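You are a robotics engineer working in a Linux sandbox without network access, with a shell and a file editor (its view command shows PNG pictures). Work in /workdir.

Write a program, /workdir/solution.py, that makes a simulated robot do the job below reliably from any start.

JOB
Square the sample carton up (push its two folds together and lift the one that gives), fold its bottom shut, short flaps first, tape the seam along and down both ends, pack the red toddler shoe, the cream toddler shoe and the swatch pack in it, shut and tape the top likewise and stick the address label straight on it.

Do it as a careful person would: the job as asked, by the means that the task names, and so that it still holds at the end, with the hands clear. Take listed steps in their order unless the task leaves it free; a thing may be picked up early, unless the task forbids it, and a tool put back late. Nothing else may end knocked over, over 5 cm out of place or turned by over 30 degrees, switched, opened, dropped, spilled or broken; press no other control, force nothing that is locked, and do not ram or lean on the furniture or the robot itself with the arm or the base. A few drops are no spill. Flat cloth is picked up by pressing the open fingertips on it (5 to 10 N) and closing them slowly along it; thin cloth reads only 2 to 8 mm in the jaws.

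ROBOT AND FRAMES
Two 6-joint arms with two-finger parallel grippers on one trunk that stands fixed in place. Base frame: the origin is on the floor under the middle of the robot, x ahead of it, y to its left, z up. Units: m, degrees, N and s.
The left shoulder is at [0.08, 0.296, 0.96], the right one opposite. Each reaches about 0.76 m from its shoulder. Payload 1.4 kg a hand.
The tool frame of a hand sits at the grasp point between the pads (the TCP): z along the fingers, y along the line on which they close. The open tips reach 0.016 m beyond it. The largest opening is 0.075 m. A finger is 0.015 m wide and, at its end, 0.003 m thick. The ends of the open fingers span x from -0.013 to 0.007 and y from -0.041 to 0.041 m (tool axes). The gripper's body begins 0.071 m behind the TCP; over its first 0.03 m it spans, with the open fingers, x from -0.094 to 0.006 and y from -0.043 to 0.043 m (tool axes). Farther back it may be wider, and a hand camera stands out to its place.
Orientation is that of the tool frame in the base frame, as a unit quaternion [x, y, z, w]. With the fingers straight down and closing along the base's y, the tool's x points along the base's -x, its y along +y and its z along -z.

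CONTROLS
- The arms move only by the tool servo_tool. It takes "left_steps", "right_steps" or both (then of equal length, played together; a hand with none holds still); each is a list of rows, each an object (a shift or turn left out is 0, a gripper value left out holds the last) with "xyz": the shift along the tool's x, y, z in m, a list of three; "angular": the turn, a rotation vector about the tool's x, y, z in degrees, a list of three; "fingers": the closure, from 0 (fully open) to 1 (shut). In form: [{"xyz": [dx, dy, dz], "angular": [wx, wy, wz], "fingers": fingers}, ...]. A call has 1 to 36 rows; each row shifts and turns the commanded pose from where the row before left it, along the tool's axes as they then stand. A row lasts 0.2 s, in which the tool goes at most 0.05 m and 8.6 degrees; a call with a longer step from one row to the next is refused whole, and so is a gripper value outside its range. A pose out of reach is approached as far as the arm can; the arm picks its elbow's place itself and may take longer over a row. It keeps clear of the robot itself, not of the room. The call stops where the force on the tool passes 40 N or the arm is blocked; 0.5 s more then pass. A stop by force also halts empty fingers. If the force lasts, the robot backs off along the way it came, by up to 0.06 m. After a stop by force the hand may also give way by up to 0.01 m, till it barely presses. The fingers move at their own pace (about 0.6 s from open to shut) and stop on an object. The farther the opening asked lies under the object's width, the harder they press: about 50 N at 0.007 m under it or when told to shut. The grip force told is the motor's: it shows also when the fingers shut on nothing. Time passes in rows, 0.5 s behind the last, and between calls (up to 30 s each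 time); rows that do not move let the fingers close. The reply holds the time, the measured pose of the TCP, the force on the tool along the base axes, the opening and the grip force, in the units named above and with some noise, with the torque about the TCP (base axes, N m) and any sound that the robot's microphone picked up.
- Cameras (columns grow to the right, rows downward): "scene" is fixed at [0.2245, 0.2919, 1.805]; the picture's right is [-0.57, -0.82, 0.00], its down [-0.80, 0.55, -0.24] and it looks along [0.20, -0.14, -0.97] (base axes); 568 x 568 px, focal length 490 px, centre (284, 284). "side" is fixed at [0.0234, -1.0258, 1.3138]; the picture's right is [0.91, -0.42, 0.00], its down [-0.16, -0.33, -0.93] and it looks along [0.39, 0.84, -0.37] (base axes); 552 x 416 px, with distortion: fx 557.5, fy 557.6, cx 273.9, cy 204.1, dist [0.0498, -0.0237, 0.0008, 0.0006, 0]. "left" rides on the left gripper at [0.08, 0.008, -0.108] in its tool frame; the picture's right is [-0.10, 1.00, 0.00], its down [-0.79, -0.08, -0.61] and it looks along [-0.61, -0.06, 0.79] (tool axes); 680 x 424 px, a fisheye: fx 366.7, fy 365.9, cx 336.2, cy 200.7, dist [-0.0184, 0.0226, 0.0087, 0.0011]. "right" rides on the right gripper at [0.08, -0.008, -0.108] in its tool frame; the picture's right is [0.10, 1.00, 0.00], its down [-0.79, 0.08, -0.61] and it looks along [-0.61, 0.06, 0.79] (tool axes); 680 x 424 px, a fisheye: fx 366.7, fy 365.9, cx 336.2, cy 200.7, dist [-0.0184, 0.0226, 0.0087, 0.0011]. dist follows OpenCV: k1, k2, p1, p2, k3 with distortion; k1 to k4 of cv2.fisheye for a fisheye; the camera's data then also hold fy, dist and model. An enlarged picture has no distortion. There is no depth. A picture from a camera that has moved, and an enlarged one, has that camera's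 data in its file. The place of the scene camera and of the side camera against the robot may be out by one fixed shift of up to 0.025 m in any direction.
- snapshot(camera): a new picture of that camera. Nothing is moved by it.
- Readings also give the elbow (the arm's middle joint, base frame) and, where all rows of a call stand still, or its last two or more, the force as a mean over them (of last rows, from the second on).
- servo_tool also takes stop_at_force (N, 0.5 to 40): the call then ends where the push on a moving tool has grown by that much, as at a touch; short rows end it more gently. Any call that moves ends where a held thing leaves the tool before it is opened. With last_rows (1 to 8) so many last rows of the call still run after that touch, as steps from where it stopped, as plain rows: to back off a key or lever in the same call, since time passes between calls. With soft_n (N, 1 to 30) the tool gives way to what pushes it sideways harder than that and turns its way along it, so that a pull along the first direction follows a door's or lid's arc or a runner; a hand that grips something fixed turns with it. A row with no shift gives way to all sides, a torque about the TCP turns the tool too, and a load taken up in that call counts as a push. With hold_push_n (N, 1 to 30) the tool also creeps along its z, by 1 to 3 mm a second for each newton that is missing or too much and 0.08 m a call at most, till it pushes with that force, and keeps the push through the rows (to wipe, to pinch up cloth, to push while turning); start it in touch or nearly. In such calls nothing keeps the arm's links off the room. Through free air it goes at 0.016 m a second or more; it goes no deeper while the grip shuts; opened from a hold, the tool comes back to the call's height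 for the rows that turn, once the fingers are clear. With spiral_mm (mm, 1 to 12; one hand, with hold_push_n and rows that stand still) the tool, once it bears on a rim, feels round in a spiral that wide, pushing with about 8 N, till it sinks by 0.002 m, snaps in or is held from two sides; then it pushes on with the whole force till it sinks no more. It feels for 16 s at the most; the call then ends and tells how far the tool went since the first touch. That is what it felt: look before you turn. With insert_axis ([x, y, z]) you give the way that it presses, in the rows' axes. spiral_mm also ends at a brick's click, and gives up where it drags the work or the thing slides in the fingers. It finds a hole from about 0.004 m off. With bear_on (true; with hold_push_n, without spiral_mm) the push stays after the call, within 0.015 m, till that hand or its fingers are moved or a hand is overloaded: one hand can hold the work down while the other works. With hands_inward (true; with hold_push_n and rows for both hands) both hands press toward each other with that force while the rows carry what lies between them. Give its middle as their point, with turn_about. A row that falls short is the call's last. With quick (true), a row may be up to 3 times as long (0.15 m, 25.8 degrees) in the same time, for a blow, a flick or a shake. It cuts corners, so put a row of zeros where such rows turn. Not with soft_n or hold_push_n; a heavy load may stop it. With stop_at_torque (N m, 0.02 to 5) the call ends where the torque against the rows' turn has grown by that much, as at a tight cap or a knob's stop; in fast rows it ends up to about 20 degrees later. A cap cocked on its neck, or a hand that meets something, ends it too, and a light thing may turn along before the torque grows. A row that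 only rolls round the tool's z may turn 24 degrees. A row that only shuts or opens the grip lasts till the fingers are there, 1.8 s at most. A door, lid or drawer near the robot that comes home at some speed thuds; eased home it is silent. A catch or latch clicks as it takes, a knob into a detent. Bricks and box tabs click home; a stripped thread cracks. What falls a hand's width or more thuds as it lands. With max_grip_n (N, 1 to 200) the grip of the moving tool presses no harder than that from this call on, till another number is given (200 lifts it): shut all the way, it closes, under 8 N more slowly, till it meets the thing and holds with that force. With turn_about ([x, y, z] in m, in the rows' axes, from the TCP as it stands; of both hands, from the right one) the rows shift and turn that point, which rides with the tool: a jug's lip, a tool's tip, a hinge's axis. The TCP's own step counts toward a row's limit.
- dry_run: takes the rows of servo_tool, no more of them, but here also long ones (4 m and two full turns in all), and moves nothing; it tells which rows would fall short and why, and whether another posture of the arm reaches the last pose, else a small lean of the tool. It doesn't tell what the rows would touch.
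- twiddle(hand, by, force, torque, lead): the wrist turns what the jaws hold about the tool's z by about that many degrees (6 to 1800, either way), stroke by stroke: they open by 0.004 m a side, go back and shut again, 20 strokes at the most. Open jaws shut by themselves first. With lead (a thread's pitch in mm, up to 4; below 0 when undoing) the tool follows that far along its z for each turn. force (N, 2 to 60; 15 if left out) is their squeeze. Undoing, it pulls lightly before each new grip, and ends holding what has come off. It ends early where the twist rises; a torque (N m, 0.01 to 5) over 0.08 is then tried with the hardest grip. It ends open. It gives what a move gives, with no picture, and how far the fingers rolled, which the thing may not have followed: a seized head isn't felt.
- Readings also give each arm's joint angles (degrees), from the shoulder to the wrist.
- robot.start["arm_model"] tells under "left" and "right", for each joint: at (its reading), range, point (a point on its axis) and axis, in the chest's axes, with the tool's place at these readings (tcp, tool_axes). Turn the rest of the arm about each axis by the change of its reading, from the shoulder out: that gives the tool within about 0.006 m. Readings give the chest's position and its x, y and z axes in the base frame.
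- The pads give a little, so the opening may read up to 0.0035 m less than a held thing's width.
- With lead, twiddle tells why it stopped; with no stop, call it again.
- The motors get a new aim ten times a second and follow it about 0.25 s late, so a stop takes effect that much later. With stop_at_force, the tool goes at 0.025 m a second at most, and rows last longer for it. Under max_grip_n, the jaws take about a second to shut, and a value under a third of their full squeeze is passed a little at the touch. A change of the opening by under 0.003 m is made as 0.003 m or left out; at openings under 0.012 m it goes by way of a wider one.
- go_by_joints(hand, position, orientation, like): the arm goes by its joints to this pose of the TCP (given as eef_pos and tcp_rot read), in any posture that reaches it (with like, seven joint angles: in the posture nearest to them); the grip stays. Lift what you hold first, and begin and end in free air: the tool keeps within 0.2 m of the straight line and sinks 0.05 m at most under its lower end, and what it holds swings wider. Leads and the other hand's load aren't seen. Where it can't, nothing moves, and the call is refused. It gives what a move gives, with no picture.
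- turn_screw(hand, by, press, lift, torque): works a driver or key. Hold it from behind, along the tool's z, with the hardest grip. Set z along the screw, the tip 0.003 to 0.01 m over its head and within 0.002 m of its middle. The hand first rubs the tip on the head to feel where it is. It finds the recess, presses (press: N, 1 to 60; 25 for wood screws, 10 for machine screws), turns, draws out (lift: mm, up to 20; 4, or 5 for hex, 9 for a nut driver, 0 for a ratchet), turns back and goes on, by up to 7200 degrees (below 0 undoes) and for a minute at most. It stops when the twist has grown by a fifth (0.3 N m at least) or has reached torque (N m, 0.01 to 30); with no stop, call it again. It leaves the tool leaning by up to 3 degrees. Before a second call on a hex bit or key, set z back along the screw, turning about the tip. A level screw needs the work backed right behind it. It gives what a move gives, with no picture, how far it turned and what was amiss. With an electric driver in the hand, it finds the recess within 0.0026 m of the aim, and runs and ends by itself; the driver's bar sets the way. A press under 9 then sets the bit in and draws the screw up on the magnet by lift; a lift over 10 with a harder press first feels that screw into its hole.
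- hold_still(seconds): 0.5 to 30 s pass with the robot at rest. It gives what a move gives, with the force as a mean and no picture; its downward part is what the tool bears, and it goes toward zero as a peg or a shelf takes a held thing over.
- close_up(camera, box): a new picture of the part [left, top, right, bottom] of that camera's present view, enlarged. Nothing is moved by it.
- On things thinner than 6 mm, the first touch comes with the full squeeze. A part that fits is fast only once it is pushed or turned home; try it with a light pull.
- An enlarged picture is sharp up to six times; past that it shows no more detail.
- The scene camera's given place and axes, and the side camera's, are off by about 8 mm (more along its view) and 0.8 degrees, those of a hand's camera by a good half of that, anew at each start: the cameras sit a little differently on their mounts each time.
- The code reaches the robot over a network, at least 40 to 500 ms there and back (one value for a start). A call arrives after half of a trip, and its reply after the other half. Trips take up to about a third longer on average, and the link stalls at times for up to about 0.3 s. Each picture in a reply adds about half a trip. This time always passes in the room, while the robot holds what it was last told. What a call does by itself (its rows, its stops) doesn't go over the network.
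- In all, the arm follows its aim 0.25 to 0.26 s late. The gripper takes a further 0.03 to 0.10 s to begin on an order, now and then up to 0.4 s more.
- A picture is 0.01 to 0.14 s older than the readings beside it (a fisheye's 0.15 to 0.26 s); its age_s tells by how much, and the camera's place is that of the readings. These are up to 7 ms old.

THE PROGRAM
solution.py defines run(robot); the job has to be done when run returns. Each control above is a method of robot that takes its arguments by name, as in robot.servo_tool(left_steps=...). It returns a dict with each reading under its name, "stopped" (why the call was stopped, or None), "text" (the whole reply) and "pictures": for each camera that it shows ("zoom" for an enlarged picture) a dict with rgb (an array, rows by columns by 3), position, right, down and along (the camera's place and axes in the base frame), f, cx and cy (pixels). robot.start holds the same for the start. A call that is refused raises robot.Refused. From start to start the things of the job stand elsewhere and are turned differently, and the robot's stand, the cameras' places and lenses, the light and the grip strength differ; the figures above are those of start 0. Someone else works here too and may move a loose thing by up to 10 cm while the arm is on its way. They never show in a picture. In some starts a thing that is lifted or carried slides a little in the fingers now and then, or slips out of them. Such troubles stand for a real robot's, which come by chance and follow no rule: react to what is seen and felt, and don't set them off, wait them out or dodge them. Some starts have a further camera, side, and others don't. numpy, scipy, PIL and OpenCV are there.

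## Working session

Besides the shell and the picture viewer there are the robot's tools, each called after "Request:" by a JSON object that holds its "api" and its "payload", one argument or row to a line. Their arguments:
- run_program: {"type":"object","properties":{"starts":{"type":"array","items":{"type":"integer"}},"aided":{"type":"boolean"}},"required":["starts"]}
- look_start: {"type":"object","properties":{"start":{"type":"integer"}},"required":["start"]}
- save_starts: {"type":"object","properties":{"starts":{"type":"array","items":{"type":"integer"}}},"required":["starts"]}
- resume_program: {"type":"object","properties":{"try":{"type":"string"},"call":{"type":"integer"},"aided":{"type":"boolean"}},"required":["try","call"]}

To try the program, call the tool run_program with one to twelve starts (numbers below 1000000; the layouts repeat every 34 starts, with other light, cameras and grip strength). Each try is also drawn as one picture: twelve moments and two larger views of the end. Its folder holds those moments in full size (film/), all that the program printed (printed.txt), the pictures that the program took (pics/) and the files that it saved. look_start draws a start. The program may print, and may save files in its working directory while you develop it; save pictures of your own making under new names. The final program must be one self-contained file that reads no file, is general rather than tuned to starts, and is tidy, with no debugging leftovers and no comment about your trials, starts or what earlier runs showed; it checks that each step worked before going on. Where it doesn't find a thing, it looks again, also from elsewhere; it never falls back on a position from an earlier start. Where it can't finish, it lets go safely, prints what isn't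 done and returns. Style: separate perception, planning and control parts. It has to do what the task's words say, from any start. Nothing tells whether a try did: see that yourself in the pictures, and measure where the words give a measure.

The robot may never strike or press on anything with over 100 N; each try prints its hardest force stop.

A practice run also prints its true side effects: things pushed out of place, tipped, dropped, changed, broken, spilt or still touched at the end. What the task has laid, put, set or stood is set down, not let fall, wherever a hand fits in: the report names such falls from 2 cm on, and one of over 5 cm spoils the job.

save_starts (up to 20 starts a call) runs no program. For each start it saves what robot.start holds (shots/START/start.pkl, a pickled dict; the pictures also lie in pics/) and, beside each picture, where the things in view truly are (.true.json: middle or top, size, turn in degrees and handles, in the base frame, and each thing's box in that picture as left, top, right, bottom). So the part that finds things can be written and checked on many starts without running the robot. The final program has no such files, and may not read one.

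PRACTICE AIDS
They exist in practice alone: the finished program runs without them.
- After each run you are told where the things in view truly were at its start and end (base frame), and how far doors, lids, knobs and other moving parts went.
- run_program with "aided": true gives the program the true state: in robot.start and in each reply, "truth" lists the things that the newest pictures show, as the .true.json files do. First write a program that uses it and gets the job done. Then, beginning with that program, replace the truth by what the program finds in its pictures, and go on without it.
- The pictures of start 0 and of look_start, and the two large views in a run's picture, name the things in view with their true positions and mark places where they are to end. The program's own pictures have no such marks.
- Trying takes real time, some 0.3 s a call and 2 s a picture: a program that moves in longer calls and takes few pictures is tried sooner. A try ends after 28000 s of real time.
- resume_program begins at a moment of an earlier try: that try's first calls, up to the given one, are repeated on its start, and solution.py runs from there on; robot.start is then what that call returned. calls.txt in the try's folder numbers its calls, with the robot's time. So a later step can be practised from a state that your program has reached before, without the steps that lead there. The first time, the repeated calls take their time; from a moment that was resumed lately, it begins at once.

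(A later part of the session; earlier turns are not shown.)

View /workdir/pics/a.png

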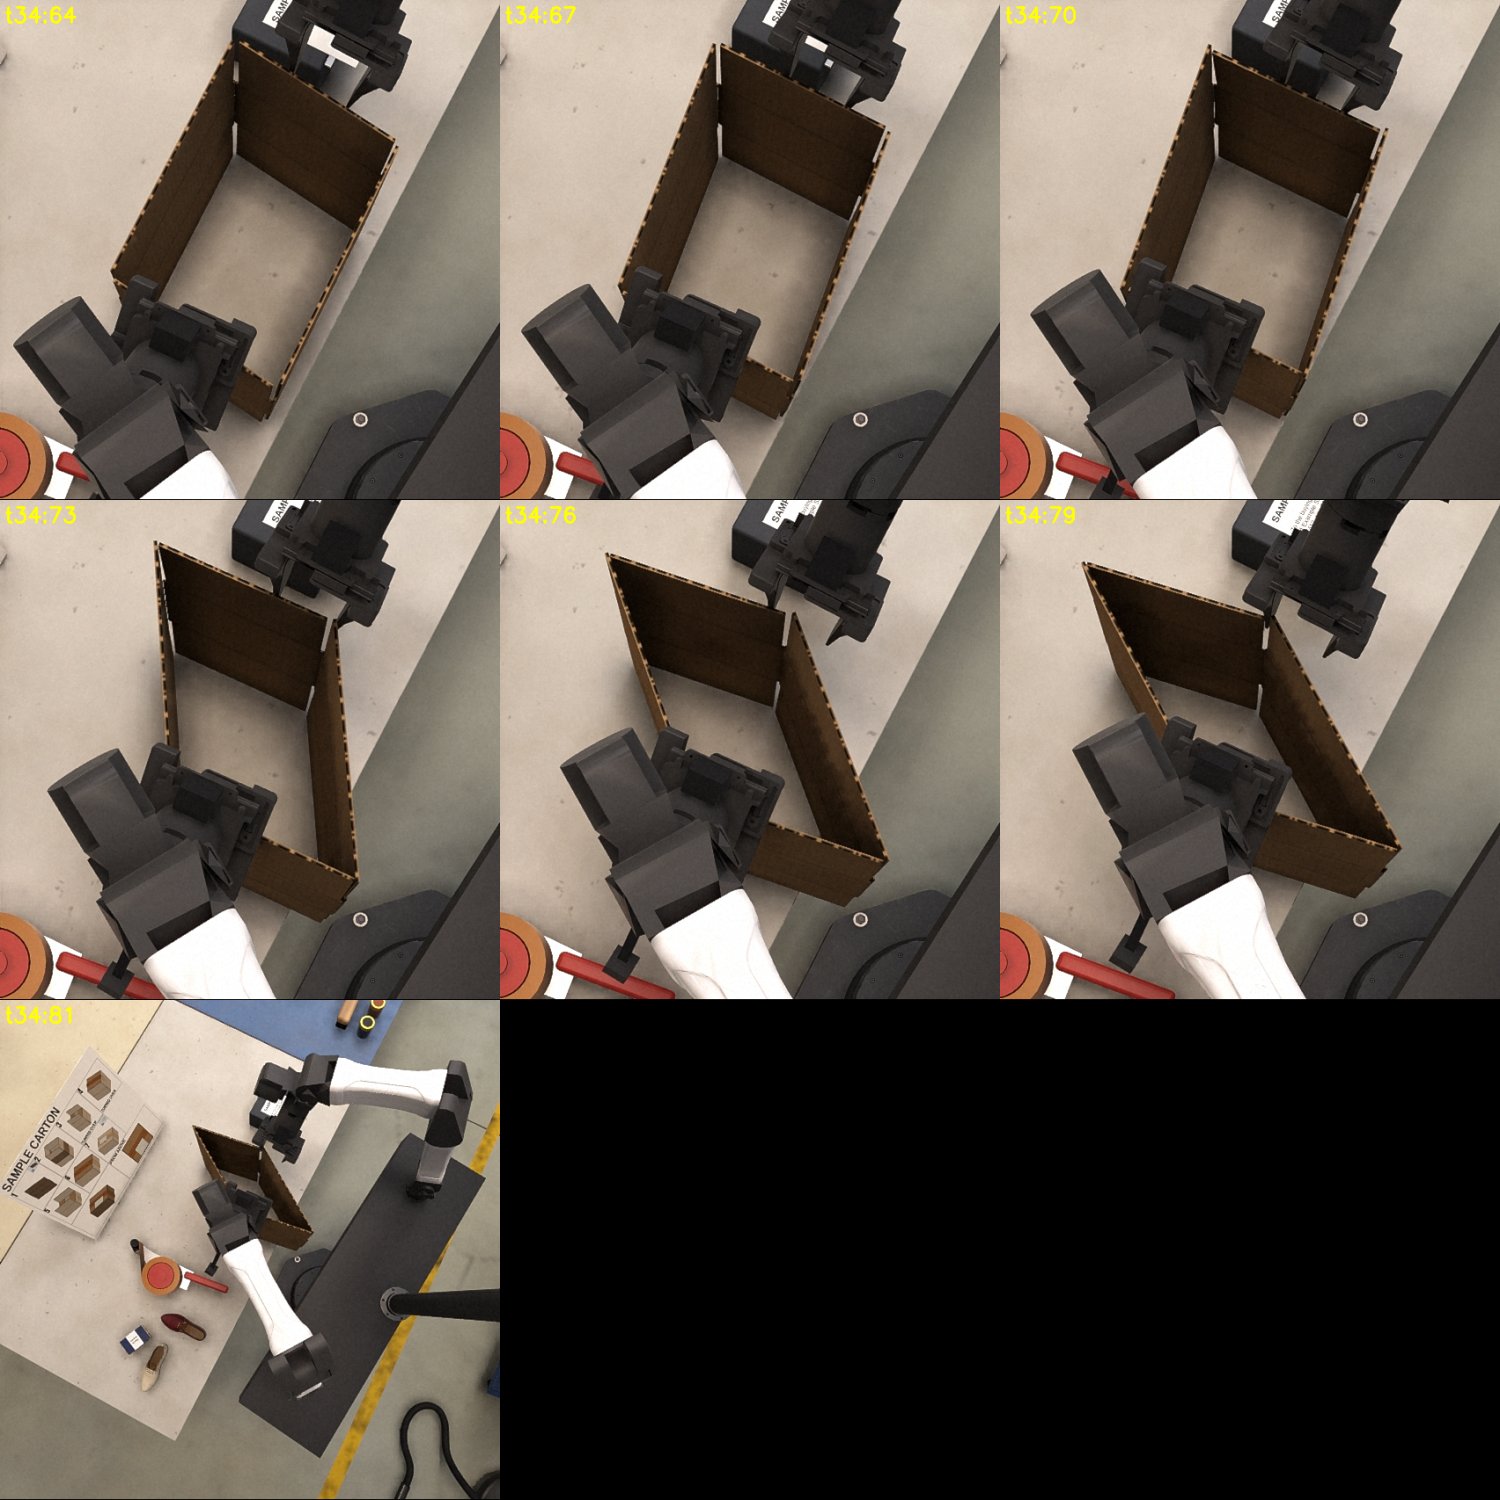

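```bash
cd /workdir && wc -l src/*.py dev/*.py
```

```text
   351 src/a_geometry.py
   462 src/b_perception.py
   634 src/c_planning.py
   164 src/d_control.py
   481 src/e_job.py
    19 dev/cal.py
    16 dev/cal2.py
    18 dev/e1.py
    36 dev/e10a.py
    45 dev/e11a.py
    23 dev/e2.py
    22 dev/e3.py
    24 dev/e4.py
    18 dev/e5.py
    11 dev/e6.py
    26 dev/e6a.py
     2 dev/e7.py
    65 dev/e7a.py
     2 dev/e8.py
    15 dev/e8a.py
    28 dev/e9a.py
   128 dev/h.py
   221 dev/lib.py
    29 dev/pl.py
    26 dev/rec.py
    25 dev/x.py
    10 dev/x1.py
    30 dev/xlabel.py
  2931 total
```

```bash
cd /workdir && cat src/a_geometry.py
```

```text
"""Erects, packs, tapes and labels the sample carton with two soft arms.

Parts: GEOMETRY (frames, arm and work models), PERCEPTION (what the pictures show),
PLANNING (hand paths and their rating), CONTROL (driving the arms) and JOB (the steps and their checks).
Lengths are in m, angles in degrees, forces in N.
"""
import copy
import itertools
import math
from contextlib import suppress
from dataclasses import dataclass, field, replace
from functools import partial

import cv2
import numpy as np
from scipy.ndimage import map_coordinates
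from scipy.optimize import least_squares
from scipy.spatial.transform import Rotation

# ======================================================================================================
# GEOMETRY
# ======================================================================================================

ZERO = np.zeros(3)
EYE = np.eye(3)
AHEAD, LEFTWARD, UP = EYE
TABLE = 0.74


class Trouble(Exception):
    """A step did not work out."""


def unit(vector):
    vector = np.asarray(vector, float)
    return vector / np.linalg.norm(vector)


def cos_sin(degrees):
    return math.cos(math.radians(degrees)), math.sin(math.radians(degrees))


def wrap(degrees, period=360):
    return (degrees + period / 2) % period - period / 2


def heading_of(vector):
    return math.degrees(math.atan2(vector[1], vector[0]))


def at_height(point, z):
    return np.array([point[0], point[1], z])


def turn(axis, degrees):
    """Rotation matrix about an axis, or a stack of them for an array of angles."""
    x, y, z = unit(axis)
    cross = np.array([[0, -z, y], [z, 0, -x], [-y, x, 0]])
    angle = np.radians(degrees)[..., None, None]
    return EYE + np.sin(angle) * cross + (1 - np.cos(angle)) * (cross @ cross)


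def yaw(degrees):
    c, s = cos_sin(degrees)
    return np.array([[c, -s, 0], [s, c, 0], [0, 0, 1]])


def rotvec(matrix):
    return np.degrees(Rotation.from_matrix(matrix).as_rotvec())


def from_rotvec(degrees):
    return Rotation.from_rotvec(np.radians(degrees)).as_matrix()


def angle_between(first, second):
    return math.degrees(math.acos(np.clip((np.sum(first * second) - 1) / 2, -1, 1)))


def slerp(first, second, share):
    return first @ from_rotvec(rotvec(first.T @ second) * share)


def tool_axes(z, x=None, y=None):
    """Tool orientation with the fingers along z and its x or y axis as near as can be to the one given."""
    z = unit(z)
    x = unit(np.cross(y, z)) if x is None else unit(x - z * np.dot(x, z))
    return np.column_stack([x, np.cross(z, x), z])


@dataclass
class Box:
    centre: np.ndarray
    axes: np.ndarray
    half: tuple

    def distance(self, points):
        """Signed distance of points from the box."""
        beyond = np.abs((points - self.centre) @ self.axes) - self.half
        return np.linalg.norm(beyond.clip(0), axis=-1) + beyond.max(-1).clip(None, 0)

    def corners(self):
        signs = np.array(list(itertools.product((-1, 1), repeat=3)))
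        return self.centre + (signs * self.half) @ self.axes.T


# --- The arms ---

SIDE = {'left': 1, 'right': -1}
JOINT_LOW = np.array([-148, -88, 2, -88, 2, -118.0])
JOINT_HIGH = np.array([173, 118, 175, 88, 178, 118.0])
SHOULDER_OFFSET, UPPER_ARM, FOREARM, FOREARM_CRANK, WRIST_LINK = 0.02, 0.264, 0.25224, 13.76, 0.0739
WRIST_TO_TCP = np.array([0.0441, 0, 0.1664])
TIPS = np.array([0, 0, 0.016])
FULL_OPENING = 0.075


def arm_base(hand):
    return np.array([0.06, 0.3 * SIDE[hand], 0.96])


def forward(hand, joints):
    """TCP, tool axes, elbow and end of the forearm for one or many sets of joint angles."""
    side = SIDE[hand]
    q = np.moveaxis(np.asarray(joints, float), -1, 0)
    swing = turn(UP, -side * q[0])
    out = swing[..., 0]

    def link(pitch):
        pitch = np.radians(pitch)[..., None]
        return out * np.sin(pitch) + UP * np.cos(pitch)

    elbow = arm_base(hand) + out * SHOULDER_OFFSET + UPPER_ARM * link(q[1])
    forearm_end = elbow + FOREARM * link(q[1] + q[2] - FOREARM_CRANK)
    pitch = q[1] + q[2] + q[3]
    axes = swing @ turn(LEFTWARD, pitch) @ turn(AHEAD, side * (90 - q[4])) @ turn(UP, -side * q[5])
    return forearm_end + WRIST_LINK * link(pitch) + axes @ WRIST_TO_TCP, axes, elbow, forearm_end


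def inverse(hand, tcp, axes):
    """Joint angles for one or many tool poses, and how many degrees they keep from the arm's limits."""
    side = SIDE[hand]
    wrist = tcp - axes @ WRIST_TO_TCP - arm_base(hand)
    swing = np.degrees(np.arctan2(wrist[..., 1], wrist[..., 0]))
    local = turn(UP, -swing) @ axes
    x, z = local[..., 0], local[..., 2]
    pitch = (np.arctan2(z[..., 0], z[..., 2]) + np.pi / 4) % (2 * np.pi) - np.pi / 4
    unrolled = np.stack([np.cos(pitch), 0 * pitch, -np.sin(pitch)], -1)
    roll = np.arctan2((x * np.cross(z, unrolled)).sum(-1), (x * unrolled).sum(-1))
    out = np.hypot(wrist[..., 0], wrist[..., 1]) - SHOULDER_OFFSET - WRIST_LINK * np.sin(pitch)
    rise = wrist[..., 2] - WRIST_LINK * np.cos(pitch)
    reach = np.hypot(out, rise)
    bend = np.arccos(np.clip((reach ** 2 - UPPER_ARM ** 2 - FOREARM ** 2) / (2 * UPPER_ARM * FOREARM), -1, 0.998))
    shoulder = np.arctan2(out, rise) - np.arctan2(FOREARM * np.sin(bend), UPPER_ARM + FOREARM * np.cos(bend))
    elbow = bend + math.radians(FOREARM_CRANK)
    sideways = np.pi / 2 + side * np.arcsin(np.clip(z[..., 1], -1, 1))
    joints = np.degrees(np.stack([0 * roll, shoulder, elbow, pitch - shoulder - elbow, sideways, -side * roll], -1))
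    joints[..., 0] = -side * swing
    slack = np.minimum(joints - JOINT_LOW, JOINT_HIGH - joints).min(-1)
    return joints, np.minimum(slack, (UPPER_ARM + FOREARM - 0.003 - reach) * 800)


def jacobian(hand, joints):
    """Motion of the tool (m and rad, base axes) for each radian of each joint."""
    tcp, axes, _, _ = forward(hand, joints + np.vstack([np.zeros(6), np.eye(6) * 0.01]))
    return np.vstack([(tcp[1:] - tcp[0]).T, np.radians(rotvec(axes[1:] @ axes[0].T)).T]) / math.radians(0.01)


@dataclass(frozen=True)
class Aim:
    """Brings the tool's point `at` to `point`, pushing there and bearing a weight that acts at `weight_at`."""
    point: np.ndarray
    axes: np.ndarray
    opening: float = 0.0
    push: np.ndarray = field(default_factory=ZERO.copy)
    at: np.ndarray = field(default_factory=TIPS.copy)
    weight: float = 0.0
    weight_at: np.ndarray = field(default_factory=ZERO.copy)

    @property
    def tcp(self):
        return self.point - self.axes @ self.at

    def shifted(self, by, **changes):
        return replace(self, point=self.point + by, **changes)

    def toward(self, goal, share):
        start = self.tcp + self.axes @ goal.at
        return replace(goal, point=start + (goal.point - start) * share, axes=slerp(self.axes, goal.axes, share),
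                       push=self.push + (goal.push - self.push) * share,
                       weight=self.weight + (goal.weight - self.weight) * share)


# --- The carton ---

LENGTH, WIDTH, HEIGHT, FLAP, BOARD = 0.24, 0.17, 0.101, 0.0855, 0.0036
OPEN, SHUT = (0, 0), (90, 90)


@dataclass(frozen=True)
class Placed:
    """Something that stands on the table; `along` is its long side."""
    centre: np.ndarray
    heading: float

    @property
    def axes(self):
        return yaw(self.heading)

    @property
    def along(self):
        return self.axes[:, 0]

    @property
    def across(self):
        return self.axes[:, 1]

    def spot(self, along, across, z):
        return at_height(self.centre + self.along * along + self.across * across, z)

    def moved(self, dx, dy, turned=0):
        return replace(self, centre=self.centre + (dx, dy, 0), heading=self.heading + turned)

    def block(self, along, across, low, high):
        """The box that spans these ranges in the thing's own axes, with heights over the table."""
        return Box(self.spot(sum(along) / 2, sum(across) / 2, TABLE + (low + high) / 2), self.axes,
                   ((along[1] - along[0]) / 2, (across[1] - across[0]) / 2, (high - low) / 2))


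class FlatCarton(Placed):
    """The carton before it is squared up; `along` runs from the fold that stays down to the one that gives."""
    HALF = (LENGTH + WIDTH) / 2

    def boxes(self):
        panels = []
        for size, along, height, slope, deep in ((LENGTH, -WIDTH, 0.002, 0, 0.137), (WIDTH, LENGTH, 0.005, 2, 0.133),
                                                 (WIDTH, -LENGTH, 0.009, 2, 0.133), (LENGTH, WIDTH, 0.012, 0, 0.137)):
            centre, axes = self.spot(along / 2, 0, TABLE + height), self.axes @ turn(LEFTWARD, -slope)
            panels += [Box(centre, axes, (size / 2, deep - FLAP, BOARD / 2)), Box(centre, axes, (size / 2 - 0.003, deep, BOARD / 2))]
        return panels


@dataclass(frozen=True)
class Carton(Placed):
    """The squared carton; `along` runs from the left hand's end to the right hand's.

    `upper` and `lower` hold the angles of the (short, long) flaps; while the carton lies, `upper` is its near end.
    """
    upper: tuple = OPEN
    lower: tuple = OPEN
    lying: bool = False
    shear: float = 0.0

    @property
    def middle(self):
        if self.lying:
            return at_height(self.centre, TABLE + WIDTH / 2 * cos_sin(self.shear)[0] + BOARD)
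        return at_height(self.centre, TABLE + HEIGHT / 2 + (FLAP if self.lower == OPEN else BOARD / 2))

    @property
    def balance_point(self):
        """The empty carton's centre of weight, which lies toward its open end."""
        return self.middle + (-self.across if self.lying else UP) * 0.013 * ((self.upper == OPEN) - (self.lower == OPEN))

    @property
    def rim(self):
        """Height of the upper long flaps' creases."""
        return self.middle[2] + HEIGHT / 2

    @property
    def top(self):
        return self.rim + BOARD / 2

    def tipped(self):
        """The carton after a quarter turn in which its near side goes up."""
        if self.lying:
            return replace(self, lying=False)
        return replace(self, lying=True, upper=self.lower, lower=self.upper, shear=0.0)

    def flattened(self):
        """The lying carton as it would be if it fell flat."""
        return FlatCarton(self.spot(WIDTH / 2 * (1 + cos_sin(self.shear)[1]), 0, TABLE), self.heading)

    def hollow(self):
        """The room between the walls and the open flaps."""
        return self.block((-LENGTH / 2, LENGTH / 2), (-WIDTH / 2, WIDTH / 2), 0, self.rim + FLAP - TABLE)

    def boxes(self):
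        side, tube = (UP, -self.across) if self.lying else (self.across, UP)
        side = turn(tube, self.shear) @ side
        panels = []
        for kind, run, size, offset in ((0, side, WIDTH, self.along * (LENGTH + BOARD) / 2),
                                        (1, self.along, LENGTH, side * (WIDTH + BOARD) / 2)):
            crease = HEIGHT / 2 - BOARD * (1 - kind)
            for sign in (1, -1):
                wall = self.middle + sign * offset
                inward = np.cross(tube, run) * (sign if kind == 0 else -sign)
                panels.append(Box(wall, np.column_stack([run, tube, inward]), (size / 2, crease, BOARD / 2)))
                for end, angles in ((tube, self.upper), (-tube, self.lower)):
                    c, s = cos_sin(angles[kind])
                    out = end * c + inward * s
                    panels.append(Box(wall + end * crease + out * FLAP / 2, np.column_stack([run, out, inward * c - end * s]),
                                      (size / 2 - 0.003, FLAP / 2, BOARD / 2)))
        return panels


# --- The other things ---

class Gun(Placed):
    """The tape gun lying on its side, head first; the points below are taken from its middle."""
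    MID_HEIGHT, GRIPPED, SQUEEZE = 0.029, 0.021, 200
    HANDLE, ROLL, ROLLER = np.array([[-0.0868, -0.0175, 0], [0.026, 0.007, 0], [0.141, -0.050, 0]])
    ROLL_RADIUS, ROLLER_RADIUS = 0.0555, 0.012
    WEIGHT, WEIGHT_AT = 5.4, np.array([0.02, 0, 0])

    @property
    def middle(self):
        return at_height(self.centre, TABLE + self.MID_HEIGHT)

    def handle(self):
        return [Box(self.middle + self.axes @ self.HANDLE, self.axes, (0.0615, 0.0095, 0.014))]

    def boxes(self):
        roll = [Box(self.middle + self.axes @ self.ROLL, yaw(angle), (self.ROLL_RADIUS, 0.023, self.MID_HEIGHT))
                for angle in (0, 45, 90, 135)]
        return self.handle() + roll + [self.block((0.08, 0.154), (-0.063, 0.0), 0, 0.058)]


class Shoe(Placed):
    SIZE, GRIPPED, SQUEEZE = (0.141, 0.05, 0.045), 0.038, 22

    def boxes(self):
        length, width, height = self.SIZE
        return [self.block((-length / 2, length / 2), (-width / 2, width / 2), 0, height)]


class Swatch(Shoe):
    SIZE, GRIPPED = (0.075, 0.046, 0.025), 0.045


class Label(Placed):
    """The label; on its feeder, `along` points to the end that stands out."""
    HALF, GRIPPED, SQUEEZE = (0.057, 0.038), 0.0, 200
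    FEEDER_HEIGHT = 0.075

    def sheet(self):
        return [Box(self.centre, self.axes, (*self.HALF, 0.0002))]

    def boxes(self):
        return self.sheet() + [self.block((-0.086, 0.034), (-0.06, 0.06), 0, self.FEEDER_HEIGHT)]
```

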